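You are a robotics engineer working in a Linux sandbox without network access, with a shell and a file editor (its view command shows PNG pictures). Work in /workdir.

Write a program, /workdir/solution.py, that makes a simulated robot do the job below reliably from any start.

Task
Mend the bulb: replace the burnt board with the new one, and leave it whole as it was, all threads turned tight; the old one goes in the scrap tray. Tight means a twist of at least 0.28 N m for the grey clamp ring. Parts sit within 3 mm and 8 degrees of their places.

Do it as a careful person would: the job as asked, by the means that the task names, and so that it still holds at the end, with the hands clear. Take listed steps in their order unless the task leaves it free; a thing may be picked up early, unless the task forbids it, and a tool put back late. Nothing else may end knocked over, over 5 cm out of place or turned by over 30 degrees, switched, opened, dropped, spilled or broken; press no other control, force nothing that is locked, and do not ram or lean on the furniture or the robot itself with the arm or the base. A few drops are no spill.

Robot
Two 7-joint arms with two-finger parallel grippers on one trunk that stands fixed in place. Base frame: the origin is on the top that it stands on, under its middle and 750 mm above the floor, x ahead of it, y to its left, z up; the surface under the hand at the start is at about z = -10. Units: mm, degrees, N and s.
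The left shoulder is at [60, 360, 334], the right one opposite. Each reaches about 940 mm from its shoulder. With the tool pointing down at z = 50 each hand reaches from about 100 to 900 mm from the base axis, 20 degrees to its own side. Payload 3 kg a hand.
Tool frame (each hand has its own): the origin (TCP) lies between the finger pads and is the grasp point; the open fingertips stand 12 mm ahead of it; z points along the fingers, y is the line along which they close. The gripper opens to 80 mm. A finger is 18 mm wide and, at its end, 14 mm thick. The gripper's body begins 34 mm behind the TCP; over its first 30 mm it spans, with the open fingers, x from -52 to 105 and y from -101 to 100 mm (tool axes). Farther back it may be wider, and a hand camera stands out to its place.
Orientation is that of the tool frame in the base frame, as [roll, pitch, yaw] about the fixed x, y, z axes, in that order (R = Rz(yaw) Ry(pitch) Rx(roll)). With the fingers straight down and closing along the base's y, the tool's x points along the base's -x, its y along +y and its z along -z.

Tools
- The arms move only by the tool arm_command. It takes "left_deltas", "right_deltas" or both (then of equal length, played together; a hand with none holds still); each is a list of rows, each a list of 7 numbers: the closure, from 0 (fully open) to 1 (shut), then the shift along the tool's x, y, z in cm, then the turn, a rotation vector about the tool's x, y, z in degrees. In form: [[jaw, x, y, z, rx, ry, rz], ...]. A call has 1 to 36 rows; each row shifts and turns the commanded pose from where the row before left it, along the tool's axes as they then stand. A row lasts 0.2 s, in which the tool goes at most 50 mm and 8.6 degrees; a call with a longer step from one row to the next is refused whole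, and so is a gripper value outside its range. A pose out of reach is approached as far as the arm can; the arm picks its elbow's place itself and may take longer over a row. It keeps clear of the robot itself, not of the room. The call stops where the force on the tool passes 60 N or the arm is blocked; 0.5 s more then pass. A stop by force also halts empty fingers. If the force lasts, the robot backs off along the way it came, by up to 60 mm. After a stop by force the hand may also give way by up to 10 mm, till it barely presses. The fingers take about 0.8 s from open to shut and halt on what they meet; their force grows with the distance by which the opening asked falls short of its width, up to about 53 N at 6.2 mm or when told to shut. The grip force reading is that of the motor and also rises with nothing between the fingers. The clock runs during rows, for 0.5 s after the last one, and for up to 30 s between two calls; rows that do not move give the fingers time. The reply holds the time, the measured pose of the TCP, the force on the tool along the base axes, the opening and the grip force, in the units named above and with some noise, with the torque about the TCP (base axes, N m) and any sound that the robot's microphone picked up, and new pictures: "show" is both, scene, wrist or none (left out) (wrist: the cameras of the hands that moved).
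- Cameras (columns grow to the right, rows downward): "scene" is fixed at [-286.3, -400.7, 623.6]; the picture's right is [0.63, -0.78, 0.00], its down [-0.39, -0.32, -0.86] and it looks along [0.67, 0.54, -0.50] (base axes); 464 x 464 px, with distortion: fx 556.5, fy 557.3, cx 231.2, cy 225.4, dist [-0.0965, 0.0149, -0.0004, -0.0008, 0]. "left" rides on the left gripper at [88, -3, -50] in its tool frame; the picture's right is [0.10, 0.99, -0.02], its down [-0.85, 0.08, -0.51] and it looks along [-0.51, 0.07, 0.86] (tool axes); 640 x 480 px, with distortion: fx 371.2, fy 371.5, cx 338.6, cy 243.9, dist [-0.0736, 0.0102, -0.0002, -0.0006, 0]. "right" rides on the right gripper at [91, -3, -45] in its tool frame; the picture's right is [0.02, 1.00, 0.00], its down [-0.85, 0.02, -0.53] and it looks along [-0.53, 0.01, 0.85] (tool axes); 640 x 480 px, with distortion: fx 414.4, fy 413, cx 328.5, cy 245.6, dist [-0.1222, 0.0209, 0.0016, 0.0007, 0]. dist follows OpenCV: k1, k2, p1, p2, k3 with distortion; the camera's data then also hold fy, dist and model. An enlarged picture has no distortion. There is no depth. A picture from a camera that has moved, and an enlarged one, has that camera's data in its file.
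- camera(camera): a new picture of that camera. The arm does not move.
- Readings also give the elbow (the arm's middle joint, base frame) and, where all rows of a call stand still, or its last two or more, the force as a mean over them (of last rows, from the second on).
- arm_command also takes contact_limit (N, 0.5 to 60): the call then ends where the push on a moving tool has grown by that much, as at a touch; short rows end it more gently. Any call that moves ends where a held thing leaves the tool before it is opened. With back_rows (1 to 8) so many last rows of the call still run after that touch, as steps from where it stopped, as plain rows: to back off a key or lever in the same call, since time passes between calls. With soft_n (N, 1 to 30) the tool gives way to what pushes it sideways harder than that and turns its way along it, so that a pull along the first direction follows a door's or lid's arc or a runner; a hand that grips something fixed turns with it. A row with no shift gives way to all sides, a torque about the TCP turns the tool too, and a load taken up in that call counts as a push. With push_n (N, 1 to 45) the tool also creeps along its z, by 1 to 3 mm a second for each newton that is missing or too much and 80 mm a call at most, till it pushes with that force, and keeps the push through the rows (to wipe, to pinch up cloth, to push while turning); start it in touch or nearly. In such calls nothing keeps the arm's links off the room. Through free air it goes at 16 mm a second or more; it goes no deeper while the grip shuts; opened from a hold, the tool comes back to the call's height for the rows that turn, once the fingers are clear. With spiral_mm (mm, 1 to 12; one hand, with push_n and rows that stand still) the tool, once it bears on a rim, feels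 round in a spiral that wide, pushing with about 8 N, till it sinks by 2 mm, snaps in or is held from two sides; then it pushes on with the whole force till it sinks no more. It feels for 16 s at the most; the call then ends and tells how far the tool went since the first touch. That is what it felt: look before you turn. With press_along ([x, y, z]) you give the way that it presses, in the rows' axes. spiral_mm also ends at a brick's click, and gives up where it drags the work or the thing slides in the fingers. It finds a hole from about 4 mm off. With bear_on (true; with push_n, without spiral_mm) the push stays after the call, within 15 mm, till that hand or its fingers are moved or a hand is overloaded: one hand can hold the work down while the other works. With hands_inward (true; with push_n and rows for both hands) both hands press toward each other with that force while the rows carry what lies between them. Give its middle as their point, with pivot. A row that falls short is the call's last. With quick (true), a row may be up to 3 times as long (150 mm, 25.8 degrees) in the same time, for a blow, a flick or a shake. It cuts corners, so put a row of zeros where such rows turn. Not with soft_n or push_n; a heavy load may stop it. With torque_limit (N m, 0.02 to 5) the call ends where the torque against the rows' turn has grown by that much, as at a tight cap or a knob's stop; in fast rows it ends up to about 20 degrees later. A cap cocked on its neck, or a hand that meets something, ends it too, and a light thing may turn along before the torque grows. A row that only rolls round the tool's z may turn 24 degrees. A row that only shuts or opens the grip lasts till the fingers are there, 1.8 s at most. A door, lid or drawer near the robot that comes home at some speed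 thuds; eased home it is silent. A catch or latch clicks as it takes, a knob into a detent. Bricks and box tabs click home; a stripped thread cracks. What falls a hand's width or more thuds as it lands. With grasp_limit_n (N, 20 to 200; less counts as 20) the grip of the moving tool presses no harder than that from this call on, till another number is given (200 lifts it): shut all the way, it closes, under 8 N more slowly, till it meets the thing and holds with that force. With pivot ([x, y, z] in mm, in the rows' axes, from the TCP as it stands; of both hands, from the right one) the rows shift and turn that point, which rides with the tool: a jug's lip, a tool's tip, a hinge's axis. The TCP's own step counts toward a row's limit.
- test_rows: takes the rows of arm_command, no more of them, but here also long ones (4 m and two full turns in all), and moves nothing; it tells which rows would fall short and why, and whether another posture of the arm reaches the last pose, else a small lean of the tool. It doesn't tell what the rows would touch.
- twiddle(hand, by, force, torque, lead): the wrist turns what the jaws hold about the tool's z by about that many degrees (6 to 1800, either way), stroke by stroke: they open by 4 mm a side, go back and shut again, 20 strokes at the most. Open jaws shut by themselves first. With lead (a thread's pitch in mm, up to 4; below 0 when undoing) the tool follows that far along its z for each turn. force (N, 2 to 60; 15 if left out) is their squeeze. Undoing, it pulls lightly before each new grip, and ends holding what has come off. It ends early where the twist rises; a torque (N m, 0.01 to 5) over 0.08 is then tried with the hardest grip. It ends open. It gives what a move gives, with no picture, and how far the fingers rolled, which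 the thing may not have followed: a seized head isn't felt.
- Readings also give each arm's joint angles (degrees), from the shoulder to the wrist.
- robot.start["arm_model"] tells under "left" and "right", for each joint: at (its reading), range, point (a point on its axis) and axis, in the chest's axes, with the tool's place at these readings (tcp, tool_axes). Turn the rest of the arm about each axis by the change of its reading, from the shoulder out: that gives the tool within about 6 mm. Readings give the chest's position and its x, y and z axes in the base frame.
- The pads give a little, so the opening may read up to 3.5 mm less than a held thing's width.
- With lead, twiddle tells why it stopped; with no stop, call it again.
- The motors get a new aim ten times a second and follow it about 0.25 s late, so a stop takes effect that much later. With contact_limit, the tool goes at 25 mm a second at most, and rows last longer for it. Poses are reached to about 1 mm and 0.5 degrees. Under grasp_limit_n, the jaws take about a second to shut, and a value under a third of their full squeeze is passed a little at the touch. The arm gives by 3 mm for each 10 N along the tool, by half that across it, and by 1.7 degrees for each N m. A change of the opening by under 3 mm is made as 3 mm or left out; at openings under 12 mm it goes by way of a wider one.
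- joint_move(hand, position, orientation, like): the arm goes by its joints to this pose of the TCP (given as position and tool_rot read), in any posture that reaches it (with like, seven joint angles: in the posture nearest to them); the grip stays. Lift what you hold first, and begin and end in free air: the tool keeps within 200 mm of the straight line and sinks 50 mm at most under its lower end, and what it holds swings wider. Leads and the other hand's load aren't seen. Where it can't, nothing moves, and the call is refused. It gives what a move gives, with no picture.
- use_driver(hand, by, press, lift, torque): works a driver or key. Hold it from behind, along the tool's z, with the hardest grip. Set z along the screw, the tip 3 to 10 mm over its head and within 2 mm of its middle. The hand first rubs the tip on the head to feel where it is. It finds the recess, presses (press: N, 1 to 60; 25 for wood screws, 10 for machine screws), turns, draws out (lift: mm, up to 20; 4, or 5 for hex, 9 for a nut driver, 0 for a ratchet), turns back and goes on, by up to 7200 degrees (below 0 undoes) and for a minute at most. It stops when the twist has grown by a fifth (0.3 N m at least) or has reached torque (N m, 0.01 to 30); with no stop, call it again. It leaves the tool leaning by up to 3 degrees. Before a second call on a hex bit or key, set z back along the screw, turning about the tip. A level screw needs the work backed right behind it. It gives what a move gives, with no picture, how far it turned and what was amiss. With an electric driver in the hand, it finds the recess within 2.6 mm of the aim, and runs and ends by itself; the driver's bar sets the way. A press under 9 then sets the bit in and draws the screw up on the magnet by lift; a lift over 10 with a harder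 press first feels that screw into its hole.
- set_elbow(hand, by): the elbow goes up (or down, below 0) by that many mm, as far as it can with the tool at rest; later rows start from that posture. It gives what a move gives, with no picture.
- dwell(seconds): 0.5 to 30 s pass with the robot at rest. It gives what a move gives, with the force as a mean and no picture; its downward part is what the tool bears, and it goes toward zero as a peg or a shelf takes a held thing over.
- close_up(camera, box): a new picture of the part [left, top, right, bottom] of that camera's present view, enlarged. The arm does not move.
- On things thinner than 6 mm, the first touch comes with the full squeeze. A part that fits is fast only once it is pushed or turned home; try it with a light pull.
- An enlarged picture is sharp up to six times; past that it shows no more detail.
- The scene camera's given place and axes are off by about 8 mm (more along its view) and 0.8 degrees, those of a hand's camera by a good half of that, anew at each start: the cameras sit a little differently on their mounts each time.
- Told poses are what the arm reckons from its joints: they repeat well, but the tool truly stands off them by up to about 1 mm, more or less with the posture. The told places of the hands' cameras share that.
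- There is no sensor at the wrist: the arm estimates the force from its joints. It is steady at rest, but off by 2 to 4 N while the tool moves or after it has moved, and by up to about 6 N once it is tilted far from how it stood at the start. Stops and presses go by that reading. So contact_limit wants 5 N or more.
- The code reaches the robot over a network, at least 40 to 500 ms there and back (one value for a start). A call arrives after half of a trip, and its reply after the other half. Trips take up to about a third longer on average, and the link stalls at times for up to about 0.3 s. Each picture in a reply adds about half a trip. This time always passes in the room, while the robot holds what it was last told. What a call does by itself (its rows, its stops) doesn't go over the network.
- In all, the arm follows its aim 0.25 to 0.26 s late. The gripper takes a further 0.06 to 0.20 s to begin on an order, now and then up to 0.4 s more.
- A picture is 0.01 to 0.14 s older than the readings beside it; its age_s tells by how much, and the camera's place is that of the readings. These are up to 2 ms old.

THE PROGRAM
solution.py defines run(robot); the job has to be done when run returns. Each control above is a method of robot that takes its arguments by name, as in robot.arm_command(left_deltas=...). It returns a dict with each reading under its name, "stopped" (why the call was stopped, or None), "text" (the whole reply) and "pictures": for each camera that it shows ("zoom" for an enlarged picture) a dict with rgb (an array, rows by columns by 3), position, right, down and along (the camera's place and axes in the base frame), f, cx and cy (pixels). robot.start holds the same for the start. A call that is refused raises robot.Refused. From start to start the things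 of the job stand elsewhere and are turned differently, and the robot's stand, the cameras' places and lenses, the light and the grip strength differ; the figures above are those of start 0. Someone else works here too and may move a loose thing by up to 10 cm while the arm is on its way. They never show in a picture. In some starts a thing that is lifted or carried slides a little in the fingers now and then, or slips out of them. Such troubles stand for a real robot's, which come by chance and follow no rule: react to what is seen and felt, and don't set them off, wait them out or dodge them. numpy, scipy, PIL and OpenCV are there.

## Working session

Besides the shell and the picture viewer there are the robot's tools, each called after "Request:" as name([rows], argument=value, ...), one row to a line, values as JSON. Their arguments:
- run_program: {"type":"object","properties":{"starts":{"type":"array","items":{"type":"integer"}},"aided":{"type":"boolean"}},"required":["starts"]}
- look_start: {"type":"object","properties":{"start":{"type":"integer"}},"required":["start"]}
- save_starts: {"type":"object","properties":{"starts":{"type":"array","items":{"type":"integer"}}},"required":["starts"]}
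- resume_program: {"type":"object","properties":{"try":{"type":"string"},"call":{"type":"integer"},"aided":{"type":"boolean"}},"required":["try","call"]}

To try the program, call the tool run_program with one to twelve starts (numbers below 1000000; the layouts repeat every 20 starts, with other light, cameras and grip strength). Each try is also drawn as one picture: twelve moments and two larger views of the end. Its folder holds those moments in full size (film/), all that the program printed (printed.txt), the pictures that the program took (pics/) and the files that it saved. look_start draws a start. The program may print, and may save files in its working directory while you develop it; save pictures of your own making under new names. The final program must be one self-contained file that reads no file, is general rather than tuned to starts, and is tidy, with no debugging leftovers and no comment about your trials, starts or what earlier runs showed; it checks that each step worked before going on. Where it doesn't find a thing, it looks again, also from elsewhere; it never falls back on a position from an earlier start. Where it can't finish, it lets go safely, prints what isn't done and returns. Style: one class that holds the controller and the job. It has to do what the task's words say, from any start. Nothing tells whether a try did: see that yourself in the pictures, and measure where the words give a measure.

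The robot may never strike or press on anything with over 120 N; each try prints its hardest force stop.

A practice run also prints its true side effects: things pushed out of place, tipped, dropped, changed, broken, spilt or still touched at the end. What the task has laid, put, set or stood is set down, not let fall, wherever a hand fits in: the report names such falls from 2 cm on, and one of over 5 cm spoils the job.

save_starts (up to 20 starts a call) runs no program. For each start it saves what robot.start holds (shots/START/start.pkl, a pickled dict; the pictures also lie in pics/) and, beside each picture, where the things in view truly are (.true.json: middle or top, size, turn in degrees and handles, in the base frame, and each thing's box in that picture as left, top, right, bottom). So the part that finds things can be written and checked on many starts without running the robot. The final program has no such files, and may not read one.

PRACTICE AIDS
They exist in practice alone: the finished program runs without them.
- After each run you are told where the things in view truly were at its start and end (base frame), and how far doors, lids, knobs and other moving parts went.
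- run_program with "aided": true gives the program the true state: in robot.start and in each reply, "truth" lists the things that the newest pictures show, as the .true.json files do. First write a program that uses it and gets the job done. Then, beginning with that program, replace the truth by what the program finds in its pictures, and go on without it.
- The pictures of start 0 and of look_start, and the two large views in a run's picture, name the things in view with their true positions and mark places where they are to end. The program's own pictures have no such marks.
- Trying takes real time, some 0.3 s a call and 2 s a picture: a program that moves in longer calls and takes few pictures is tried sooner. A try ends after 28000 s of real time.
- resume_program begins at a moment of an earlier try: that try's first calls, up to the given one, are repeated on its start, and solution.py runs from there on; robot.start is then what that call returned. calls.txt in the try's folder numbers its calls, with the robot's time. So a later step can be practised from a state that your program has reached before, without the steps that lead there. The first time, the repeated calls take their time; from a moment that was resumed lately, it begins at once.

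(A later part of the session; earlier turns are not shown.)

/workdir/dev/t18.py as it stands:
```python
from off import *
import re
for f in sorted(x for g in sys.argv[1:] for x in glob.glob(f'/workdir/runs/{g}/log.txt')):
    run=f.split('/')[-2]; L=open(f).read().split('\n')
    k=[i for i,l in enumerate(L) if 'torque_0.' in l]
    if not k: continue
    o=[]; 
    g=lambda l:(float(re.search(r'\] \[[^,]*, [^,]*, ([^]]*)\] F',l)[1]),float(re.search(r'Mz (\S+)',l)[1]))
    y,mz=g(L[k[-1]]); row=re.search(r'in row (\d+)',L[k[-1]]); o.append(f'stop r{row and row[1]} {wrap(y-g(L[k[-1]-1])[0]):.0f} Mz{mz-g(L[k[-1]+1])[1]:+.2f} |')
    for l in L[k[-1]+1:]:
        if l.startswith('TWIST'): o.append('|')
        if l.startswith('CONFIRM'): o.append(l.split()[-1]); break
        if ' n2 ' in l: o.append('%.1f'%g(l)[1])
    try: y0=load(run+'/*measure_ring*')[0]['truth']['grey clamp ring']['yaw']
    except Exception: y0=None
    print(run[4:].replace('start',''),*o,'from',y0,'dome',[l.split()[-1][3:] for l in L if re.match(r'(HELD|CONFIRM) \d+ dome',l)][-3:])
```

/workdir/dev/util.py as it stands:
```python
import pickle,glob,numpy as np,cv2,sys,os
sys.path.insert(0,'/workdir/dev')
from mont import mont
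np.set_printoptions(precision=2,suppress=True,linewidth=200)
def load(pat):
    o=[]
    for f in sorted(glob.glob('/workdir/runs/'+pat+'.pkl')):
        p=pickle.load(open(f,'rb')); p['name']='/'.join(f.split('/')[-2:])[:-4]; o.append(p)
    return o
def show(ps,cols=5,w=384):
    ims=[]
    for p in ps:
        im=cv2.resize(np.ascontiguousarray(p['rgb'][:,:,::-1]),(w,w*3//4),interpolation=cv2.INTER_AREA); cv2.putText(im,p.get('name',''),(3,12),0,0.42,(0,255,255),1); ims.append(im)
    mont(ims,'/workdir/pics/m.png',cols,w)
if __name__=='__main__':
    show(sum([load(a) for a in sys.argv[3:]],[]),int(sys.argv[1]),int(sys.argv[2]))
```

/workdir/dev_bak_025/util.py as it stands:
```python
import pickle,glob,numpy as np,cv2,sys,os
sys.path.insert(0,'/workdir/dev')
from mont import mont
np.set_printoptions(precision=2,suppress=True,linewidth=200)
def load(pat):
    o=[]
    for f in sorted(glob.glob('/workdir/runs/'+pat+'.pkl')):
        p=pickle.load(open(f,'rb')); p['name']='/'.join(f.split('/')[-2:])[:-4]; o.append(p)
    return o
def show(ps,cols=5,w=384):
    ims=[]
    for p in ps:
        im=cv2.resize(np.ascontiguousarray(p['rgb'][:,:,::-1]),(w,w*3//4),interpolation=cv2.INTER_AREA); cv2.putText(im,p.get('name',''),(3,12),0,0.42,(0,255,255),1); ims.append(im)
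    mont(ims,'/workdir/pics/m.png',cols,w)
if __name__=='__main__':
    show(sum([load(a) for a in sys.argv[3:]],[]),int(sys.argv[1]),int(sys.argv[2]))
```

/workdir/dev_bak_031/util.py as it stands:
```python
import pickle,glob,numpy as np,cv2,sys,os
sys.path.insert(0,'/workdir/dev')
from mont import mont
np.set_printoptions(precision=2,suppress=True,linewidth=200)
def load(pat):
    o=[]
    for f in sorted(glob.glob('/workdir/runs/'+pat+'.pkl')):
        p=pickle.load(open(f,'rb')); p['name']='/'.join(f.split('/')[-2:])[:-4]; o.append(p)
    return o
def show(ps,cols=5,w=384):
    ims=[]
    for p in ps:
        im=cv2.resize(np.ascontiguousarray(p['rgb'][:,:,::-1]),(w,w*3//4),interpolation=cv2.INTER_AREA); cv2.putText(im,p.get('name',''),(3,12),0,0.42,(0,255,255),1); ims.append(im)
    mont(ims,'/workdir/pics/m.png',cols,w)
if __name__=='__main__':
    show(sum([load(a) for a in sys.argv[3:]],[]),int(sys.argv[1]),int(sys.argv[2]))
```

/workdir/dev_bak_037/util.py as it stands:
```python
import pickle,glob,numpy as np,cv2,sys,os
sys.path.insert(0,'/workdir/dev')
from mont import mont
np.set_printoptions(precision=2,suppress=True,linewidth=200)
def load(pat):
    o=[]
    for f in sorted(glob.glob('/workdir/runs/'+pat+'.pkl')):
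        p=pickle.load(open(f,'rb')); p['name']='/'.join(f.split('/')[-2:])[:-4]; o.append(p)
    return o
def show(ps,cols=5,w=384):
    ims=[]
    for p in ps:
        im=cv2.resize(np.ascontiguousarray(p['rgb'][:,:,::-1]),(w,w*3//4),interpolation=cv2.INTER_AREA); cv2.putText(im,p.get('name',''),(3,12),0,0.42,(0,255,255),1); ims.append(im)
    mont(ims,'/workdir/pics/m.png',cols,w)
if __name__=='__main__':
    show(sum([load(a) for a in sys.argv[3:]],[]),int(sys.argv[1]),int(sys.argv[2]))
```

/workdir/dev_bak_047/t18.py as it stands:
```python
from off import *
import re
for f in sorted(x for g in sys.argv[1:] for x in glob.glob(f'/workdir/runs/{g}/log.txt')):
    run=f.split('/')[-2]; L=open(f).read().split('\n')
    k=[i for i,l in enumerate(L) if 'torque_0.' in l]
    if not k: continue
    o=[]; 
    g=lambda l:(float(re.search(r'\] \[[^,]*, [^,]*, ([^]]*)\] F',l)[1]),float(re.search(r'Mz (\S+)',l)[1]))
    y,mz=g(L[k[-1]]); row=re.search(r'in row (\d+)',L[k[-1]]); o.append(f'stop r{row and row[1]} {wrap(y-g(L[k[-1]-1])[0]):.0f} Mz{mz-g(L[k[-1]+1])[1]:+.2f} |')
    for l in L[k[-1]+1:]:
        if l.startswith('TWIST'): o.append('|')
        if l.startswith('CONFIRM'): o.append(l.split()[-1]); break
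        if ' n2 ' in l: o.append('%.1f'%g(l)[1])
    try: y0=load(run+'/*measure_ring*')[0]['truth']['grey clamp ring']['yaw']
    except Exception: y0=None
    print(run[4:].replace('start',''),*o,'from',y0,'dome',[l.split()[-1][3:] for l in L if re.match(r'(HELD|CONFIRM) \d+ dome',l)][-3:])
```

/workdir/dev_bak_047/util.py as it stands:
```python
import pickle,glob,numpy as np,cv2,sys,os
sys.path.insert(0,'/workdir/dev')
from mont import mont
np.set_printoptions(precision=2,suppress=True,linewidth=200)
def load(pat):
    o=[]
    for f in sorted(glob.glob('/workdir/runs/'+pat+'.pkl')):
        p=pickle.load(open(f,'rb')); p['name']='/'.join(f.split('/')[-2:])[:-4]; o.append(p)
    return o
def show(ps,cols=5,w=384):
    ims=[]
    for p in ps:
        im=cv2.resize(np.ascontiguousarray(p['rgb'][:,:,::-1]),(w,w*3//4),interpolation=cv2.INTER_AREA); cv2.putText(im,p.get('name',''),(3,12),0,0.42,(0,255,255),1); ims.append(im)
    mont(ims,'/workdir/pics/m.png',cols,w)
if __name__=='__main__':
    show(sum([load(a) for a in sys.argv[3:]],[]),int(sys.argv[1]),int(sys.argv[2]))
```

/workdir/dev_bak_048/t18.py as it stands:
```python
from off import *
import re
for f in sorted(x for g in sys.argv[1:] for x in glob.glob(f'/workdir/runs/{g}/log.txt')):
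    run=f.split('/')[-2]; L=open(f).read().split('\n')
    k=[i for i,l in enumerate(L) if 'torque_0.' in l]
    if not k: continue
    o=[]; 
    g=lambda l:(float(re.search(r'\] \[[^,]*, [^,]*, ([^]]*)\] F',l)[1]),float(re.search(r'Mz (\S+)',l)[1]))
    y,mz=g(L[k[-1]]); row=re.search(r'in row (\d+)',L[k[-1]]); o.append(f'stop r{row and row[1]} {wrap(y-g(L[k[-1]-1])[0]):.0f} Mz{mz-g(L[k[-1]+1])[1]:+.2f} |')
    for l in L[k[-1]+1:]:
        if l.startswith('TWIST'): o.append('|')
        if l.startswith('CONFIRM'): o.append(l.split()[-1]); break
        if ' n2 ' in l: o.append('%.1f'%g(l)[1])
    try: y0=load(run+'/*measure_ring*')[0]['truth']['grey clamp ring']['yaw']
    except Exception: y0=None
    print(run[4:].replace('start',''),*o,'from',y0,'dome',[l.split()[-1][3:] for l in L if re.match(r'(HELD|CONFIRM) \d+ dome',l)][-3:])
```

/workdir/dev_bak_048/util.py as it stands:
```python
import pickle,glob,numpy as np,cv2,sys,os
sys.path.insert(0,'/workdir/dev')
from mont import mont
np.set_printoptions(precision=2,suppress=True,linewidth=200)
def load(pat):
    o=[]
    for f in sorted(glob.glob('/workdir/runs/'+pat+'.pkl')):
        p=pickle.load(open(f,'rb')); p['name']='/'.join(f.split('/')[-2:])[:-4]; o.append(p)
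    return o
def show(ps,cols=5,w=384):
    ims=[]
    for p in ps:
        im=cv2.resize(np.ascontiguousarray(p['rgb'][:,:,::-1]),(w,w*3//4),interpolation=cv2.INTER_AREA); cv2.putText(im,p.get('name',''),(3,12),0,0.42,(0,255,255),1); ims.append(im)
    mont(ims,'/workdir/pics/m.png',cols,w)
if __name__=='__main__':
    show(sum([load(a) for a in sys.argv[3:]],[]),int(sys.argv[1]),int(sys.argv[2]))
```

Request:
run_program(starts=[2016,97,98,99,110,111,112,113,114,115,156,118], aided=true)

```text
start 2016: the program ran to its end; ended at 573 s after 290 calls; force stops 0; side effects: none; picture: runs/050_start2016/film.png
truly, at the start (base frame, mm): new board middle [350.0, -62.0, 6.0], turned 2.0 degrees; white bulb dome middle [233.0, 148.0, 102.0], turned -90.0 degrees; scrap tray top [182.0, -143.0, -1.0], turned 17.0 degrees; leaflet middle [395.0, 194.0, 118.0], turned -96.0 degrees
truly, at the end (base frame, mm): white bulb dome middle [233.0, 148.0, 102.0], turned -90.0 degrees; burnt board middle [184.0, -138.0, 10.0], turned -30.0 degrees; scrap tray top [182.0, -143.0, -1.0], turned 17.0 degrees; leaflet middle [395.0, 194.0, 118.0], turned -96.0 degrees; scrap tray middle [182.0, -143.0, 7.0], turned 17.0 degrees
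OK real 789 s

start 97: the program ran to its end; ended at 610 s after 303 calls; force stops 0; side effects: none; picture: runs/050_start97/film.png
truly, at the start (base frame, mm): new board middle [267.0, 104.0, 9.0], turned 14.0 degrees; white bulb dome middle [331.0, 192.0, 99.0], turned -95.0 degrees; scrap tray top [330.0, -80.0, 4.0], turned -106.0 degrees; spray bottle middle [418.0, 648.0, 134.0], turned 136.0 degrees; leaflet middle [562.0, 241.0, 139.0], turned -102.0 degrees; copper armature middle [369.0, 347.0, 50.0], turned -100.0 degrees; scrap tray middle [330.0, -80.0, 12.0], turned -106.0 degrees
truly, at the end (base frame, mm): white bulb dome middle [331.0, 192.0, 99.0], turned -94.0 degrees; burnt board middle [329.0, -79.0, 14.0], turned -85.0 degrees; scrap tray top [330.0, -79.0, 4.0], turned -106.0 degrees; scrap tray middle [330.0, -79.0, 12.0], turned -106.0 degrees; leaflet middle [562.0, 241.0, 139.0], turned -102.0 degrees; copper armature middle [369.0, 347.0, 50.0], turned -100.0 degrees
OK real 806 s

start 98: the program ran to its end; ended at 509 s after 316 calls; force stops 0; side effects: none; picture: runs/050_start98/film.png
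truly, at the start (base frame, mm): new board middle [235.0, -100.0, 3.0], turned -179.0 degrees; white bulb dome middle [245.0, 66.0, 95.0], turned -90.0 degrees; leaflet middle [430.0, 79.0, 129.0], turned -100.0 degrees; spray bottle middle [403.0, -440.0, 127.0], turned -34.0 degrees
truly, at the end (base frame, mm): white bulb dome middle [245.0, 66.0, 95.0], turned -91.0 degrees; burnt board middle [260.0, -239.0, 7.0], turned -90.0 degrees; scrap tray top [259.0, -235.0, -4.0], turned -90.0 degrees; leaflet middle [430.0, 79.0, 129.0], turned -100.0 degrees; scrap tray middle [259.0, -235.0, 4.0], turned -90.0 degrees
OK real 739 s

start 99: the program ran to its end; ended at 523 s after 326 calls; force stops 0; side effects: none; picture: runs/050_start99/film.png
truly, at the start (base frame, mm): new board middle [204.0, -117.0, 4.0], turned -104.0 degrees; white bulb dome middle [326.0, 74.0, 100.0], turned -86.0 degrees; scrap tray top [394.0, -65.0, -3.0], turned -75.0 degrees; leaflet middle [575.0, 142.0, 135.0], turned -85.0 degrees; copper armature middle [422.0, -262.0, 46.0], turned 93.0 degrees; scrap tray middle [394.0, -65.0, 5.0], turned -75.0 degrees
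truly, at the end (base frame, mm): white bulb dome middle [326.0, 74.0, 100.0], turned -85.0 degrees; burnt board middle [394.0, -64.0, 8.0], turned -84.0 degrees; scrap tray top [394.0, -65.0, -3.0], turned -75.0 degrees; scrap tray middle [394.0, -65.0, 5.0], turned -75.0 degrees; leaflet middle [575.0, 142.0, 135.0], turned -85.0 degrees; copper armature middle [422.0, -262.0, 46.0], turned 93.0 degrees
OK real 765 s

start 110: the program ran to its end; ended at 662 s after 340 calls; force stops 0; side effects: none; picture: runs/050_start110/film.png
truly, at the start (base frame, mm): new board middle [307.0, 162.0, 11.0], turned -83.0 degrees; white bulb dome middle [342.0, 273.0, 112.0], turned -84.0 degrees; scrap tray top [370.0, -30.0, 3.0], turned -70.0 degrees; spray bottle middle [539.0, 60.0, 134.0], turned 14.0 degrees; copper armature middle [280.0, 644.0, 52.0], turned 172.0 degrees; leaflet middle [519.0, 391.0, 123.0], turned -74.0 degrees; scrap tray middle [370.0, -30.0, 12.0], turned -70.0 degrees
truly, at the end (base frame, mm): new board middle [341.0, 272.0, 104.0], turned -84.0 degrees; white bulb dome middle [342.0, 273.0, 112.0], turned -91.0 degrees; burnt board middle [371.0, -30.0, 15.0], turned -84.0 degrees; scrap tray top [370.0, -30.0, 3.0], turned -70.0 degrees; spray bottle middle [539.0, 60.0, 134.0], turned 14.0 degrees; scrap tray middle [370.0, -30.0, 12.0], turned -70.0 degrees
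OK real 858 s

start 111: the program ran to its end; ended at 558 s after 305 calls; force stops 0; side effects: none; picture: runs/050_start111/film.png
truly, at the start (base frame, mm): new board middle [358.0, -70.0, 3.0], turned 74.0 degrees; white bulb dome middle [292.0, 78.0, 96.0], turned -87.0 degrees; leaflet middle [568.0, -22.0, 124.0], turned -85.0 degrees; frosted plastic cup middle [549.0, -348.0, 56.0], turned 170.0 degrees; spray bottle middle [351.0, -362.0, 128.0], turned -100.0 degrees
truly, at the end (base frame, mm): white bulb dome middle [292.0, 78.0, 96.0], turned -88.0 degrees; leaflet middle [568.0, -22.0, 124.0], turned -85.0 degrees; scrap tray middle [183.0, -15.0, 5.0], turned -130.0 degrees
OK real 710 s

start 112: the program ran to its end; ended at 518 s after 301 calls; force stops 0; side effects: none; picture: runs/050_start112/film.png
truly, at the start (base frame, mm): new board middle [215.0, 12.0, 7.0], turned 19.0 degrees; white bulb dome middle [201.0, 126.0, 96.0], turned -85.0 degrees; scrap tray top [168.0, -100.0, 1.0], turned 43.0 degrees; leaflet middle [415.0, 111.0, 121.0], turned -91.0 degrees
truly, at the end (base frame, mm): white bulb dome middle [201.0, 126.0, 96.0], turned -84.0 degrees; burnt board middle [167.0, -93.0, 11.0], turned -105.0 degrees; scrap tray top [168.0, -100.0, 1.0], turned 43.0 degrees; leaflet middle [415.0, 111.0, 121.0], turned -91.0 degrees; scrap tray middle [168.0, -100.0, 8.0], turned 43.0 degrees
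OK real 760 s

start 113: the program ran to its end; ended at 656 s after 311 calls; force stops 0; side effects: none; picture: runs/050_start113/film.png
truly, at the start (base frame, mm): new board middle [136.0, 31.0, 8.0], turned 91.0 degrees; white bulb dome middle [279.0, 129.0, 100.0], turned -88.0 degrees; scrap tray top [290.0, -54.0, 2.0], turned 162.0 degrees; leaflet middle [446.0, 241.0, 121.0], turned -88.0 degrees; scrap tray middle [290.0, -54.0, 11.0], turned 162.0 degrees
truly, at the end (base frame, mm): white bulb dome middle [279.0, 129.0, 100.0], turned -90.0 degrees; burnt board middle [292.0, -53.0, 12.0], turned -79.0 degrees; scrap tray top [290.0, -54.0, 2.0], turned 162.0 degrees; scrap tray middle [290.0, -54.0, 11.0], turned 162.0 degrees; leaflet middle [446.0, 241.0, 121.0], turned -88.0 degrees
OK real 843 s

start 114: the program ran to its end; ended at 479 s after 273 calls; force stops 0; side effects: none; picture: runs/050_start114/film.png
truly, at the start (base frame, mm): new board middle [257.0, -37.0, 2.0], turned 28.0 degrees; white bulb dome middle [234.0, 158.0, 93.0], turned -92.0 degrees; scrap tray top [121.0, -10.0, -4.0], turned -166.0 degrees; leaflet middle [485.0, 121.0, 118.0], turned -89.0 degrees
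truly, at the end (base frame, mm): white bulb dome middle [234.0, 158.0, 93.0], turned -93.0 degrees; burnt board middle [120.0, -10.0, 6.0], turned 28.0 degrees; scrap tray top [121.0, -11.0, -4.0], turned -166.0 degrees; leaflet middle [485.0, 121.0, 118.0], turned -89.0 degrees; scrap tray middle [121.0, -11.0, 4.0], turned -166.0 degrees
OK real 714 s

start 115: the program ran to its end; ended at 510 s after 304 calls; force stops 0; side effects: none; picture: runs/050_start115/film.png
truly, at the start (base frame, mm): new board middle [185.0, 50.0, 2.0], turned -121.0 degrees; white bulb dome middle [314.0, 143.0, 102.0], turned -86.0 degrees; scrap tray top [405.0, 21.0, -6.0], turned -96.0 degrees; frosted plastic cup middle [407.0, 533.0, 54.0], turned -28.0 degrees; copper armature middle [358.0, 289.0, 46.0], turned 149.0 degrees; leaflet middle [575.0, 181.0, 124.0], turned -87.0 degrees; scrap tray middle [405.0, 21.0, 2.0], turned -96.0 degrees
truly, at the end (base frame, mm): white bulb dome middle [314.0, 143.0, 102.0], turned -86.0 degrees; burnt board middle [405.0, 20.0, 5.0], turned -86.0 degrees; scrap tray top [406.0, 22.0, -6.0], turned -96.0 degrees; scrap tray middle [406.0, 22.0, 2.0], turned -96.0 degrees; leaflet middle [575.0, 181.0, 124.0], turned -87.0 degrees; copper armature middle [358.0, 289.0, 46.0], turned 149.0 degrees
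OK real 735 s

start 156: the program ran to its end; ended at 586 s after 333 calls; force stops 0; side effects: none; picture: runs/050_start156/film.png
truly, at the start (base frame, mm): new board middle [350.0, -62.0, 6.0], turned 2.0 degrees; white bulb dome middle [233.0, 148.0, 102.0], turned -90.0 degrees; scrap tray top [182.0, -143.0, -1.0], turned 17.0 degrees; leaflet middle [395.0, 194.0, 118.0], turned -96.0 degrees
truly, at the end (base frame, mm): white bulb dome middle [233.0, 148.0, 102.0], turned -90.0 degrees; burnt board middle [183.0, -138.0, 10.0], turned -25.0 degrees; scrap tray top [181.0, -136.0, -1.0], turned 17.0 degrees; leaflet middle [395.0, 194.0, 118.0], turned -96.0 degrees; scrap tray middle [181.0, -136.0, 7.0], turned 17.0 degrees
OK real 792 s

start 118: the program ran to its end; ended at 572 s after 308 calls; force stops 0; side effects: none; picture: runs/050_start118/film.png
truly, at the start (base frame, mm): new board middle [235.0, -100.0, 3.0], turned -179.0 degrees; white bulb dome middle [245.0, 66.0, 95.0], turned -90.0 degrees; leaflet middle [430.0, 79.0, 129.0], turned -100.0 degrees; copper armature middle [576.0, 409.0, 50.0], turned -29.0 degrees; scrap tray middle [259.0, -235.0, 4.0], turned -90.0 degrees
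truly, at the end (base frame, mm): white bulb dome middle [245.0, 66.0, 95.0], turned -91.0 degrees; burnt board middle [262.0, -229.0, 7.0], turned -142.0 degrees; scrap tray top [260.0, -235.0, -4.0], turned -90.0 degrees; leaflet middle [430.0, 79.0, 129.0], turned -100.0 degrees; scrap tray middle [260.0, -235.0, 4.0], turned -90.0 degrees
OK real 750 s
```

```bash
cd /workdir/dev && python3 - <<'EOF'
from off import *
last=None
for p in load('050_start156/*'):
    t=[v['centre'] for k,v in p['truth'].items() if 'tray' in k]
    if t!=last: print(p['name'],p['call'],t,None if p['state']['tray'] is None else (p['state']['tray'][:2,3].round(),p['state']['tray_half']))
    last=t
EOF
awk '/STEP scrap_old/{f=1} /STEP measure_pins/{exit} f{print}' ../runs/050_start156/log.txt | cut -c1-200 | tail -13; python3 t18.py '050*' | cut -c1-200
```

```text
050_start156/001_sweep 7 [[182.0, -143.0, 7.0]] None
050_start156/025_confirm_z 148 [[181.0, -136.0, 7.0]] (array([ 182., -144.]), array([60.29, 46.06]))
   #136 t257.8 n9 [232.0, 147.8, 122.5] [-180.0, 0.0, -160.1] F [2.2, 1.8, -0.4] Mz -0.2 w 11.2 34.2 q [-66, -23, 139, 129, 26, 35, 33]
   #137 t259.4 n4 [231.9, 147.5, 148.1] [-180.0, 0.0, -160.1] F [1.0, 0.7, 1.8] Mz -0.17 w 11.2 33.6 q [-64, -20, 135, 129, 22, 38, 35]
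   #139 t262.8 n12 [182.8, -136.4, 147.9] [179.7, -20.1, -99.9] F [0.6, -0.6, 1.1] Mz 0.0 w 11.2 33.8 q [-76, 25, 135, 167, -27, 55, 5]
   #140 set_elbow 14.86701289156133 [134.9, -426.8, 645.1] -> [97.0, -407.1, 655.0] [183.1, -136.0, 148.0] 11.2 34.1 q [-91, 21, 152, 167, -18, 52, -1] 1.3000000000000114 None
   #141 t268.0 n16 [183.1, -135.2, 75.9] [179.7, -20.1, -100.0] F [0.2, 2.9, 1.0] Mz 0.06 w 11.2 34.5 q [-74, 3, 135, 168, -14, 34, -4] contact14
APPROACH scrap_old_board [ 183.4 -135.7   26.1   80.    20.1    0. ] 111/5733 clear 26 slack 23
   #143 t269.5 n2 [183.1, -135.2, 76.0] [179.7, -20.1, -100.0] F [0.2, 2.9, 1.0] Mz 0.06 w 11.2 34.0 q [-74, 3, 135, 168, -14, 34, -4]
   #144 t272.0 n9 [183.2, -135.7, 37.5] [-179.9, -19.8, -100.2] F [0.7, 1.1, 1.1] Mz -0.05 w 11.2 34.3 q [-73, -10, 141, 167, 4, 24, -17] contact9
   #145 t275.6 n16 [183.3, -134.6, 20.8] [-179.9, -19.8, -100.2] F [0.7, 1.9, 0.6] Mz 0.01 w 11.5 33.6 q [-75, -15, 146, 165, 14, 21, -23] contact6 stopped in row 15 (right hand): the force on the too
LOWER -5.3
   #146 t276.7 n1 [183.2, -135.8, 20.8] [-179.9, -19.8, -100.2] F [1.6, 1.4, -0.3] Mz -0.06 w 31.5 0.0 q [-75, -15, 146, 166, 14, 21, -23] grasp_l200
   #147 t278.2 n4 [183.0, -135.6, 53.5] [180.0, -19.8, -100.2] F [2.0, 1.5, 0.7] Mz -0.3 w 31.5 0.1 q [-66, -5, 131, 168, -2, 27, -12]
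CONFIRM 25 burnt board [ 182.4 -137.9   -0.3] ax[ 0.2 -0.2 57.3] yaw58.8 was [ 183.2 -135.1   -1.3] sup 1.00 TRUE [183.0, -138.0] [-1.0, 20.0] tilt0 yaw-25.0
110 stop r10 -75 Mz-0.24 | 0.6 0.5 0.9 0.9 0.6 0.9 0.9 1.0 | 0.9 1.0 1.0 1.0 1.2 1.1 1.2 1.6 | yaw-60.0 from -84.0 dome ['-91.0', '-91.0', '-91.0']
111 stop r5 -22 Mz-0.17 | 0.1 0.2 0.6 0.9 1.1 | 0.7 0.4 0.6 1.0 1.2 | yaw14.0 from -87.0 dome ['-88.0', '-88.0', '-88.0']
112 stop r8 -54 Mz-0.07 | 0.4 0.5 0.4 0.3 0.7 0.6 0.6 0.8 1.0 0.8 0.7 0.6 | 0.8 0.8 0.5 1.2 1.1 | yaw-158.0 from -85.0 dome ['-84.0', '-84.0', '-84.0']
113 stop r13 -119 Mz-0.15 | 0.3 0.5 0.5 0.5 0.8 0.7 1.0 0.8 1.0 1.2 | 1.1 1.1 1.2 | yaw-100.0 from -88.0 dome ['-90.0', '-90.0', '-90.0']
114 stop r5 -22 Mz-0.05 | 0.2 1.1 1.6 | 1.0 1.7 | yaw11.0 from -92.0 dome ['-93.0', '-93.0', '-93.0']
115 stop r6 -30 Mz-0.37 | 0.1 0.5 1.5 1.4 | 1.1 1.6 | yaw9.0 from -86.0 dome ['-86.0', '-86.0', '-86.0']
118 stop r8 -61 Mz-0.16 | 0.2 0.9 0.7 0.7 1.1 1.2 | 0.9 0.7 0.6 0.7 1.3 1.3 | yaw-27.0 from -90.0 dome ['-91.0', '-91.0', '-91.0']
156 stop r5 -29 Mz-0.24 | 0.4 0.7 0.7 0.6 0.6 0.4 0.3 1.0 0.9 | 0.9 0.8 0.7 0.5 0.5 0.4 0.4 0.9 1.0 1.0 | yaw-13.0 from -90.0 dome ['-89.0', '-90.0', '-90.0']
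2016 stop r12 -104 Mz-0.06 | 0.9 0.7 0.7 0.7 0.7 0.6 0.5 0.8 1.0 0.8 0.9 1.2 | 0.6 0.9 1.2 | yaw-94.0 from -90.0 dome ['-89.0', '-90.0', '-90.0']
97 stop r6 -21 Mz-0.01 | 0.0 0.2 0.4 0.3 0.6 0.6 0.8 0.8 0.9 0.8 1.0 1.0 | 1.0 1.1 | yaw-135.0 from -95.0 dome ['-94.0', '-94.0', '-94.0']
98 stop r6 -22 Mz-0.40 | 0.6 0.7 0.9 0.9 1.0 1.2 1.1 1.0 1.2 1.1 1.0 0.8 | 1.0 0.9 0.8 0.6 0.4 0.5 1.0 1.2 1.2 | yaw-128.0 from -90.0 dome ['-91.0', '-91.0', '-91.0']
99 stop r9 -64 Mz+0.02 | 0.0 0.1 0.1 0.3 0.4 0.5 0.6 0.5 0.6 0.5 0.5 0.2 | 0.5 0.5 0.4 0.4 0.3 0.2 0.6 0.7 0.5 0.8 0.6 0.3 | yaw-147.0 from -86.0 dome ['-85.0', '-85.0', '-85.0']
```

Request:
run_program(starts=[1202,1221,1246,1276,1293,1310,1327,1352,1364,1398,1219,1323], aided=true)

```text
start 1202: the program ran to its end; ended at 2120 s after 897 calls; force stops 0; side effects: none; picture: runs/051_start1202/film.png
truly, at the start (base frame, mm): new board middle [279.0, -21.0, 9.0], turned 95.0 degrees; white bulb dome middle [373.0, 116.0, 104.0], turned -88.0 degrees; scrap tray top [359.0, -54.0, 3.0], turned 91.0 degrees; leaflet middle [545.0, 39.0, 124.0], turned -92.0 degrees; scrap tray middle [359.0, -54.0, 11.0], turned 91.0 degrees; spray bottle middle [685.0, -376.0, 134.0], turned -139.0 degrees
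truly, at the end (base frame, mm): new board middle [281.0, -9.0, 9.0], turned 97.0 degrees; grey clamp ring middle [220.0, 140.0, 7.0], turned -49.0 degrees; white bulb dome middle [254.0, -45.0, 23.0], turned -143.0 degrees; burnt board middle [360.0, -53.0, 13.0], turned -68.0 degrees; scrap tray top [359.0, -54.0, 3.0], turned 91.0 degrees; scrap tray middle [359.0, -54.0, 11.0], turned 91.0 degrees; leaflet middle [545.0, 39.0, 124.0], turned -92.0 degrees
the dome slipped out of the fingers / the new board does not stay where it was seen x6 / Not done: seat the new board; screw the clamp ring real 2156 s

start 1221: the program ran to its end; ended at 598 s after 341 calls; force stops 0; side effects: none; picture: runs/051_start1221/film.png
truly, at the start (base frame, mm): new board middle [156.0, 207.0, 7.0], turned 146.0 degrees; white bulb dome middle [280.0, 245.0, 101.0], turned -86.0 degrees; scrap tray top [285.0, -19.0, 1.0], turned 67.0 degrees; leaflet middle [464.0, 175.0, 131.0], turned -89.0 degrees; frosted plastic cup middle [429.0, 591.0, 59.0], turned -133.0 degrees; copper armature middle [570.0, -179.0, 53.0], turned 89.0 degrees; scrap tray middle [285.0, -19.0, 9.0], turned 67.0 degrees
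truly, at the end (base frame, mm): white bulb dome middle [280.0, 245.0, 101.0], turned -89.0 degrees; burnt board middle [285.0, -19.0, 11.0], turned -136.0 degrees; scrap tray top [285.0, -19.0, 1.0], turned 67.0 degrees; leaflet middle [464.0, 175.0, 131.0], turned -89.0 degrees; scrap tray middle [285.0, -19.0, 9.0], turned 67.0 degrees; copper armature middle [570.0, -179.0, 53.0], turned 89.0 degrees
the clamp ring slipped out of the fingers / OK real 858 s

start 1246: the program ran to its end; ended at 628 s after 372 calls; force stops 0; side effects: led board old was dropped, not set down; picture: runs/051_start1246/film.png
truly, at the start (base frame, mm): new board middle [263.0, 64.0, 7.0], turned -37.0 degrees; white bulb dome middle [374.0, 157.0, 108.0], turned -96.0 degrees; scrap tray top [313.0, -57.0, 0.0], turned -99.0 degrees; spray bottle middle [491.0, 534.0, 130.0], turned 102.0 degrees; leaflet middle [632.0, 117.0, 139.0], turned -95.0 degrees; scrap tray middle [313.0, -57.0, 8.0], turned -99.0 degrees; frosted plastic cup middle [504.0, -303.0, 58.0], turned 137.0 degrees
truly, at the end (base frame, mm): white bulb dome middle [374.0, 157.0, 108.0], turned -96.0 degrees; burnt board middle [323.0, -69.0, 11.0], turned -30.0 degrees; scrap tray top [313.0, -57.0, 0.0], turned -99.0 degrees; scrap tray middle [313.0, -57.0, 8.0], turned -99.0 degrees; leaflet middle [632.0, 117.0, 139.0], turned -95.0 degrees
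the burnt board slipped out of the fingers / OK real 892 s

start 1276: the program ran to its end; ended at 578 s after 329 calls; force stops 0; side effects: none; picture: runs/051_start1276/film.png
truly, at the start (base frame, mm): new board middle [350.0, -62.0, 6.0], turned 2.0 degrees; white bulb dome middle [233.0, 148.0, 102.0], turned -90.0 degrees; leaflet middle [395.0, 194.0, 118.0], turned -96.0 degrees
truly, at the end (base frame, mm): white bulb dome middle [233.0, 148.0, 102.0], turned -89.0 degrees; leaflet middle [395.0, 194.0, 118.0], turned -96.0 degrees; scrap tray middle [182.0, -143.0, 7.0], turned 17.0 degrees
the new board slipped out of the fingers / OK real 793 s

start 1293: the program ran to its end; ended at 579 s after 331 calls; force stops 0; side effects: none; picture: runs/051_start1293/film.png
truly, at the start (base frame, mm): new board middle [136.0, 31.0, 8.0], turned 91.0 degrees; white bulb dome middle [279.0, 129.0, 100.0], turned -88.0 degrees; scrap tray top [290.0, -54.0, 2.0], turned 162.0 degrees; spray bottle middle [516.0, -152.0, 133.0], turned -140.0 degrees; leaflet middle [446.0, 241.0, 121.0], turned -88.0 degrees; scrap tray middle [290.0, -54.0, 11.0], turned 162.0 degrees
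truly, at the end (base frame, mm): white bulb dome middle [279.0, 129.0, 100.0], turned -90.0 degrees; burnt board middle [291.0, -54.0, 12.0], turned -89.0 degrees; scrap tray top [290.0, -54.0, 2.0], turned 162.0 degrees; scrap tray middle [290.0, -54.0, 11.0], turned 162.0 degrees; spray bottle middle [516.0, -152.0, 133.0], turned -140.0 degrees; leaflet middle [446.0, 241.0, 121.0], turned -88.0 degrees
the new board slipped out of the fingers / OK real 788 s

start 1310: the program did not end by itself; ended at 58 s after 48 calls; force stops 0; side effects: none; picture: runs/051_start1310/film.png
truly, at the start (base frame, mm): new board middle [307.0, 162.0, 11.0], turned -83.0 degrees; white bulb dome middle [342.0, 273.0, 112.0], turned -84.0 degrees; scrap tray top [370.0, -30.0, 3.0], turned -70.0 degrees; leaflet middle [519.0, 391.0, 123.0], turned -74.0 degrees; spray bottle middle [539.0, 60.0, 134.0], turned 14.0 degrees; scrap tray middle [370.0, -30.0, 12.0], turned -70.0 degrees; frosted plastic cup middle [513.0, -218.0, 62.0], turned -19.0 degrees
truly, at the end (base frame, mm): new board middle [307.0, 162.0, 11.0], turned -83.0 degrees; white bulb dome middle [342.0, 273.0, 112.0], turned -84.0 degrees; scrap tray top [370.0, -30.0, 3.0], turned -70.0 degrees; leaflet middle [519.0, 391.0, 123.0], turned -74.0 degrees; spray bottle middle [539.0, 60.0, 134.0], turned 14.0 degrees; scrap tray middle [370.0, -30.0, 12.0], turned -70.0 degrees

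start 1327: the program ran to its end; ended at 1398 s after 771 calls; force stops 0; side effects: none; picture: runs/051_start1327/film.png
truly, at the start (base frame, mm): new board middle [194.0, 64.0, 3.0], turned -90.0 degrees; white bulb dome middle [364.0, 65.0, 104.0], turned -91.0 degrees; scrap tray top [294.0, -99.0, -4.0], turned -43.0 degrees; leaflet middle [627.0, -32.0, 115.0], turned -88.0 degrees; spray bottle middle [666.0, -350.0, 127.0], turned 48.0 degrees
truly, at the end (base frame, mm): new board middle [364.0, 66.0, 96.0], turned -91.0 degrees; grey clamp ring middle [364.0, 65.0, 87.0], turned 170.0 degrees; white bulb dome middle [509.0, -191.0, 22.0], turned 159.0 degrees; burnt board middle [295.0, -98.0, 8.0], turned -81.0 degrees; scrap tray top [294.0, -99.0, -4.0], turned -43.0 degrees; spray bottle middle [666.0, -350.0, 127.0], turned 48.0 degrees; leaflet middle [627.0, -32.0, 115.0], turned -88.0 degrees; scrap tray middle [294.0, -99.0, 5.0], turned -43.0 degrees; cooling fan middle [400.0, -523.0, 2.0], turned -130.0 degrees
the dome slipped out of the fingers / the dome is not to be seen x5 / Not done: snap the dome on; take the hand away real 1453 s

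start 1352: the program ran to its end; ended at 584 s after 346 calls; force stops 0; side effects: none; picture: runs/051_start1352/film.png
truly, at the start (base frame, mm): new board middle [215.0, 12.0, 7.0], turned 19.0 degrees; white bulb dome middle [201.0, 126.0, 96.0], turned -85.0 degrees; scrap tray top [168.0, -100.0, 1.0], turned 43.0 degrees; leaflet middle [415.0, 111.0, 121.0], turned -91.0 degrees; scrap tray middle [168.0, -100.0, 8.0], turned 43.0 degrees
truly, at the end (base frame, mm): white bulb dome middle [201.0, 126.0, 96.0], turned -83.0 degrees; burnt board middle [165.0, -94.0, 11.0], turned -50.0 degrees; scrap tray top [168.0, -100.0, 1.0], turned 43.0 degrees; leaflet middle [415.0, 111.0, 121.0], turned -91.0 degrees; scrap tray middle [168.0, -100.0, 8.0], turned 43.0 degrees
the burnt board slipped out of the fingers / OK real 811 s

start 1364: the program ran to its end; ended at 841 s after 460 calls; force stops 0; side effects: none; picture: runs/051_start1364/film.png
truly, at the start (base frame, mm): new board middle [135.0, 184.0, 10.0], turned 162.0 degrees; white bulb dome middle [214.0, 138.0, 106.0], turned -93.0 degrees; scrap tray top [158.0, -46.0, 3.0], turned -131.0 degrees; leaflet middle [432.0, 144.0, 135.0], turned -80.0 degrees; frosted plastic cup middle [358.0, 568.0, 62.0], turned 117.0 degrees; copper armature middle [213.0, 504.0, 53.0], turned -25.0 degrees
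truly, at the end (base frame, mm): white bulb dome middle [214.0, 138.0, 106.0], turned 109.0 degrees; burnt board middle [157.0, -44.0, 14.0], turned -4.0 degrees; scrap tray top [156.0, -45.0, 3.0], turned -131.0 degrees; leaflet middle [432.0, 144.0, 135.0], turned -80.0 degrees; scrap tray middle [156.0, -45.0, 12.0], turned -131.0 degrees
the dome slipped out of the fingers / OK real 1033 s

start 1398: the program ran to its end; ended at 1123 s after 616 calls; force stops 0; side effects: none; picture: runs/051_start1398/film.png
truly, at the start (base frame, mm): new board middle [235.0, -100.0, 3.0], turned -179.0 degrees; white bulb dome middle [245.0, 66.0, 95.0], turned -90.0 degrees; leaflet middle [430.0, 79.0, 129.0], turned -100.0 degrees; copper armature middle [577.0, 407.0, 50.0], turned -29.0 degrees
truly, at the end (base frame, mm): white bulb dome middle [245.0, 66.0, 95.0], turned -91.0 degrees; burnt board middle [261.0, -234.0, 7.0], turned -140.0 degrees; scrap tray top [260.0, -235.0, -4.0], turned -90.0 degrees; leaflet middle [430.0, 79.0, 129.0], turned -100.0 degrees; scrap tray middle [260.0, -235.0, 4.0], turned -90.0 degrees
the new board slipped out of the fingers / the new board is not to be seen / OK real 1342 s

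start 1219: the program ran to its end; ended at 633 s after 367 calls; force stops 0; side effects: none; picture: runs/051_start1219/film.png
truly, at the start (base frame, mm): new board middle [204.0, -117.0, 4.0], turned -104.0 degrees; white bulb dome middle [326.0, 74.0, 100.0], turned -86.0 degrees; scrap tray top [394.0, -65.0, -3.0], turned -75.0 degrees; leaflet middle [575.0, 142.0, 135.0], turned -85.0 degrees; copper armature middle [422.0, -262.0, 46.0], turned 93.0 degrees; scrap tray middle [394.0, -65.0, 5.0], turned -75.0 degrees
truly, at the end (base frame, mm): white bulb dome middle [326.0, 74.0, 100.0], turned 154.0 degrees; burnt board middle [395.0, -64.0, 8.0], turned -82.0 degrees; scrap tray top [394.0, -65.0, -3.0], turned -75.0 degrees; scrap tray middle [394.0, -65.0, 5.0], turned -75.0 degrees; leaflet middle [575.0, 142.0, 135.0], turned -85.0 degrees; copper armature middle [422.0, -262.0, 46.0], turned 93.0 degrees
the dome slipped out of the fingers / OK real 822 s

start 1323: the program ran to its end; ended at 761 s after 418 calls; force stops 0; side effects: none; picture: runs/051_start1323/film.png
truly, at the start (base frame, mm): new board middle [363.0, -131.0, 8.0], turned 66.0 degrees; white bulb dome middle [342.0, 142.0, 97.0], turned -96.0 degrees; scrap tray top [355.0, -24.0, 2.0], turned -93.0 degrees; leaflet middle [615.0, 197.0, 131.0], turned -99.0 degrees; spray bottle middle [520.0, 572.0, 133.0], turned -67.0 degrees; scrap tray middle [355.0, -24.0, 10.0], turned -93.0 degrees
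truly, at the end (base frame, mm): new board middle [343.0, 143.0, 90.0], turned 84.0 degrees; grey clamp ring middle [342.0, 142.0, 82.0], turned -149.0 degrees; white bulb dome middle [-15.0, 92.0, 20.0], turned -64.0 degrees; burnt board middle [355.0, -22.0, 12.0], turned -116.0 degrees; scrap tray top [355.0, -24.0, 2.0], turned -93.0 degrees; scrap tray middle [355.0, -24.0, 10.0], turned -93.0 degrees
the dome slipped out of the fingers / the hand finds no free way x5 / Not done: snap the dome on; take the hand away real 905 s
```

```bash
cd /workdir/runs/051_start1310 && ls -la | grep -v pkl; cat printed.txt; tail -12 log.txt | cut -c1-220; tail -3 calls.txt; free -g; dmesg 2>/dev/null | tail -5
```

```text
total 13836
drwxr-xr-x   4 agent agent    4096 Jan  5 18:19 .
drwxr-xr-x 209 agent agent   12288 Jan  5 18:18 ..
-rw-r--r--   1 agent agent     936 Jan  1  1970 calls.txt
drwxr-xr-x   2 agent agent    4096 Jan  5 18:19 film
-rw-r--r--   1 agent agent 1077976 Jan  1  1970 film.png
-rw-r--r--   1 agent agent    3029 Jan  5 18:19 log.txt
drwxr-xr-x   2 agent agent    4096 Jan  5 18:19 pics
-rw-r--r--   1 agent agent       0 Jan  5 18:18 printed.txt
-rw-r--r--   1 agent agent   90399 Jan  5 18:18 solution.py
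   #27 t27.0 n10 [390.3, 189.7, 339.9] [-179.9, -0.2, 25.1] F [-0.6, 0.3, 0.1] Mz -0.1 w 80.0 0.1 q [19, 21, 46, 95, -16, 69, -135]
   #30 t29.2 n6 [409.6, 19.8, 340.1] [-179.9, -5.0, 0.0] F [0.2, -0.8, -0.3] Mz 0.02 w 80.0 0.1 q [6, -9, 40, 126, 3, 57, -135]
   #33 t31.5 n7 [409.2, -169.8, 340.1] [-179.9, -0.3, -40.1] F [-0.6, -0.5, -0.2] Mz 0.07 w 80.0 0.1 q [0, -29, 25, 144, 13, 63, -122]
   #36 t34.2 n9 [329.3, -140.2, 339.3] [-179.7, -0.1, -100.0] F [0.6, 0.0, -1.6] Mz 0.09 w 80.0 0.1 q [-4, -47, 38, 150, 28, 71, -65]
   #38 set_elbow 40.307962026578025 [-123.1, -295.1, 597.0] -> [-69.1, -391.9, 631.9] [329.6, -140.3, 340.0] 80.0 0.1 q [23, -38, 14, 151, 9, 65, -49] 9.899999999999999 None
   #40 t49.9 n25 [295.0, 245.0, 222.4] [-180.0, -30.0, 19.9] F [1.0, -1.7, -1.8] Mz 0.16 w 80.0 0.0 q [43, 21, 30, 114, -56, 41, -87]
APPROACH look_around [294.8 244.9 223.3 200.   30.    0. ] 125/400 clear 34 slack 36
   #43 t53.2 n12 [385.4, 262.1, 227.2] [-180.0, 15.0, -0.1] F [-0.8, -0.5, -0.8] Mz -0.06 w 80.0 0.0 q [31, 44, 39, 77, -13, 72, -111]
   #44 set_elbow 18.450874878225818 [261.0, -176.0, 514.0] -> [224.0, -156.1, 529.1] [385.2, 262.2, 227.2] 80.0 0.1 q [45, 39, 19, 77, 1, 71, -119] 1.3999999999999986 None
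APPROACH look_around [385.1 262.4 227.2 180.  -15.    0. ] 125/400 clear 62 slack 30
   #47 t58.1 n13 [338.6, 227.7, 227.6] [180.0, 15.1, -80.1] F [-1.6, -0.1, -0.6] Mz -0.01 w 80.0 0.0 q [54, 19, 9, 112, 9, 36, -44]
APPROACH look_around [338.8 227.7 227.2 100.  -15.    0. ] 125/400 clear 84 slack 65
46 54.9 s test_rows
47 58.1 s arm_command
48 58.2 s camera
               total        used        free      shared  buff/cache   available
Mem:               3           0           2           0           0           3
Swap:              0           0           0
```

```bash
cd /workdir/runs && awk '/STEP fit_new/{f=1} f' 051_start1202/log.txt | grep -E '^(CONFIRM|APPROACH pick|NEAR)' | cut -c1-150 | head -9; grep -E '^(CONFIRM|APPROACH (pick|park)|NEAR|STEP)' 051_start1202/log.txt | cut -c1-150 | sed -n 4,11p; echo; awk '/FAULT/{f=1} f' 051_start1327/log.txt | grep -E '^(FAULT|NEAR|Mishap|APPROACH failed|far RECOGNISE [0-9]* dome \[ *[45][0-9][0-9]\.[0-9 ]* -[12])' | cut -c1-170 | head -16
```

```text
CONFIRM 50 new board None was [279.1 -20.9  -1.1] sup 0.99 TRUE [281.0, -9.0] [-1.0, 20.0] tilt0 yaw97.0
NEAR RECOGNISE 56 new board [281.4  -8.5   9. ] [281.6  -8.9  -1.2] ax[-0.2 -0.1 57.3] yaw0.0 q 0.78 TRUE [281.0, -9.0] [-1.0, 20.0] tilt0 yaw97.0
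APPROACH pick_up [281.6  -8.9  20.1  40.    0.    0. ] 19/931 clear 20 slack 22
CONFIRM 57 new board None was [281.6  -8.9  -1.2] sup 0.85 TRUE [281.0, -9.0] [-1.0, 20.0] tilt0 yaw97.0
NEAR RECOGNISE 63 new board [281.4  -8.4   8.9] [281.6  -8.8  -1.1] ax[-0.2 -0.1 57.3] yaw-0.0 q 0.82 TRUE [281.0, -9.0] [-1.0, 20.0] tilt0 yaw97.0
APPROACH pick_up [281.5  -8.9  20.2  40.    0.    0. ] 23/931 clear 21 slack 22
CONFIRM 64 new board None was [281.6  -8.8  -1.1] sup 0.87 TRUE [281.0, -9.0] [-1.0, 20.0] tilt0 yaw97.0
NEAR RECOGNISE 70 new board [281.3  -8.4   8.9] [281.5  -8.8  -1.1] ax[-0.  -0.1 57.3] yaw-0.0 q 0.78 TRUE [281.0, -9.0] [-1.0, 20.0] tilt0 yaw97.0
APPROACH pick_up [281.5  -8.8  20.2  40.    0.    0. ] 23/931 clear 21 slack 22
STEP find_new_board call 59
STEP remove_dome call 59
APPROACH pick_up [373.4 116.  106.6   0.    0.    0. ] 420/931 clear 58 slack 33
CONFIRM 18 dome [373.2 116.   80. ] ax[ 0.3 -0.  57.3] yaw-0.0 was [373.4 116.   79.9] sup 0.99 TRUE [373.0, 116.0] [80.0, 127.0] tilt0 yaw-88.0
NEAR RECOGNISE 24 dome [171.2 280.   40. ] [135.  296.9  44.4] ax[ -3.8  -7.7 -56.6] yaw-0.3 q 0.13 TRUE [254.0, -45.0] [-1.0, 46.0] tilt180 yaw-143.0
NEAR RECOGNISE 38 dome [254.3 -44.3  22.5] [254.2 -44.8  45.9] ax[  0.1   0.4 -57.3] yaw-0.0 q 0.92 TRUE [254.0, -45.0] [-1.0, 46.0] tilt180 yaw-143.0
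STEP measure_ring call 141
STEP remove_ring call 148

FAULT at [381.   30.3 171.1]
APPROACH failed 25 of 49 set_on_bulb
Mishap: the dome slipped out of the fingers
far RECOGNISE 42 dome [ 515.  -185.    -2.3] [ 515.  -185.    -2.3] ax[ 0.   0.  57.3] yaw0.0 q 0.00 TRUE [509.0, -191.0] [-14.0, 58.0] tilt90 yaw159.0
NEAR RECOGNISE 45 dome [364.6  65.7  73.9] [364.8  69.3  49.2] ax[-0.7 -8.5 56.7] yaw0.1 q 0.48 TRUE [509.0, -191.0] [-14.0, 58.0] tilt90 yaw159.0
NEAR RECOGNISE 48 dome [35.  11.4 25.1] [ 16.5 -14.5  41.2] ax[  6.7  -1.5 -56.9] yaw0.1 q 0.17 TRUE [509.0, -191.0] [-14.0, 58.0] tilt90 yaw159.0
far RECOGNISE 59 dome [ 525.  -200.     7.7] [ 500.8 -213.8   22.4] ax[20.7 53.4 -0.2] yaw-21.2 q 0.79 TRUE [509.0, -191.0] [-14.0, 58.0] tilt90 yaw159.0
NEAR RECOGNISE 62 dome [ 509.7 -190.8   22.3] [ 512.8 -192.9   -2.6] ax[-5.5  7.8 56.5] yaw0.4 q 0.45 TRUE [509.0, -191.0] [-14.0, 58.0] tilt90 yaw159.0
NEAR RECOGNISE 65 dome [362.4  64.6  69.2] [365.1  70.   41.3] ax[-0.8 -7.7 56.8] yaw-0.0 q 0.40 TRUE [509.0, -191.0] [-14.0, 58.0] tilt90 yaw159.0
Mishap: the dome is not to be seen
far RECOGNISE 68 dome [ 525.  -105.    17.7] [ 538.6 -104.    54.5] ax[-38.1  19.9 -37.9] yaw97.5 q 0.30 TRUE [509.0, -191.0] [-14.0, 58.0] tilt90 yaw159.0
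far RECOGNISE 68 dome [ 530.  -195.    17.7] [ 530.  -195.    17.7] ax[ 0.   0.  57.3] yaw0.0 q 0.00 TRUE [509.0, -191.0] [-14.0, 58.0] tilt90 yaw159.0
NEAR RECOGNISE 71 dome [153.1 281.   30.3] [146.9 288.4  -4.3] ax[-0.7  5.1 57.1] yaw0.2 q 0.20 TRUE [509.0, -191.0] [-14.0, 58.0] tilt90 yaw159.0
NEAR RECOGNISE 74 dome [144.8 307.4  21.5] [ 94.8 337.9  45.2] ax[ 38.7 -26.  -33.2] yaw22.6 q 0.19 TRUE [509.0, -191.0] [-14.0, 58.0] tilt90 yaw159.0
NEAR RECOGNISE 77 dome [361.1  68.7  70.4] [366.2  65.9  94.6] ax[ -4.7  -0.7 -57.1] yaw-0.0 q 0.36 TRUE [509.0, -191.0] [-14.0, 58.0] tilt90 yaw159.0
far RECOGNISE 88 dome [ 520.  -185.     7.7] [ 501.  -213.9   21.8] ax[20.7 53.4 -0.5] yaw-21.3 q 0.75 TRUE [509.0, -191.0] [-14.0, 58.0] tilt90 yaw159.0
```

```bash
cd /workdir/dev && python3 util.py 4 400 '051_start1202/05[567]*' '051_start1202/064*' '051_start1327/06[012]*' '051_start1327/049*'
```

```text
(no output)
```

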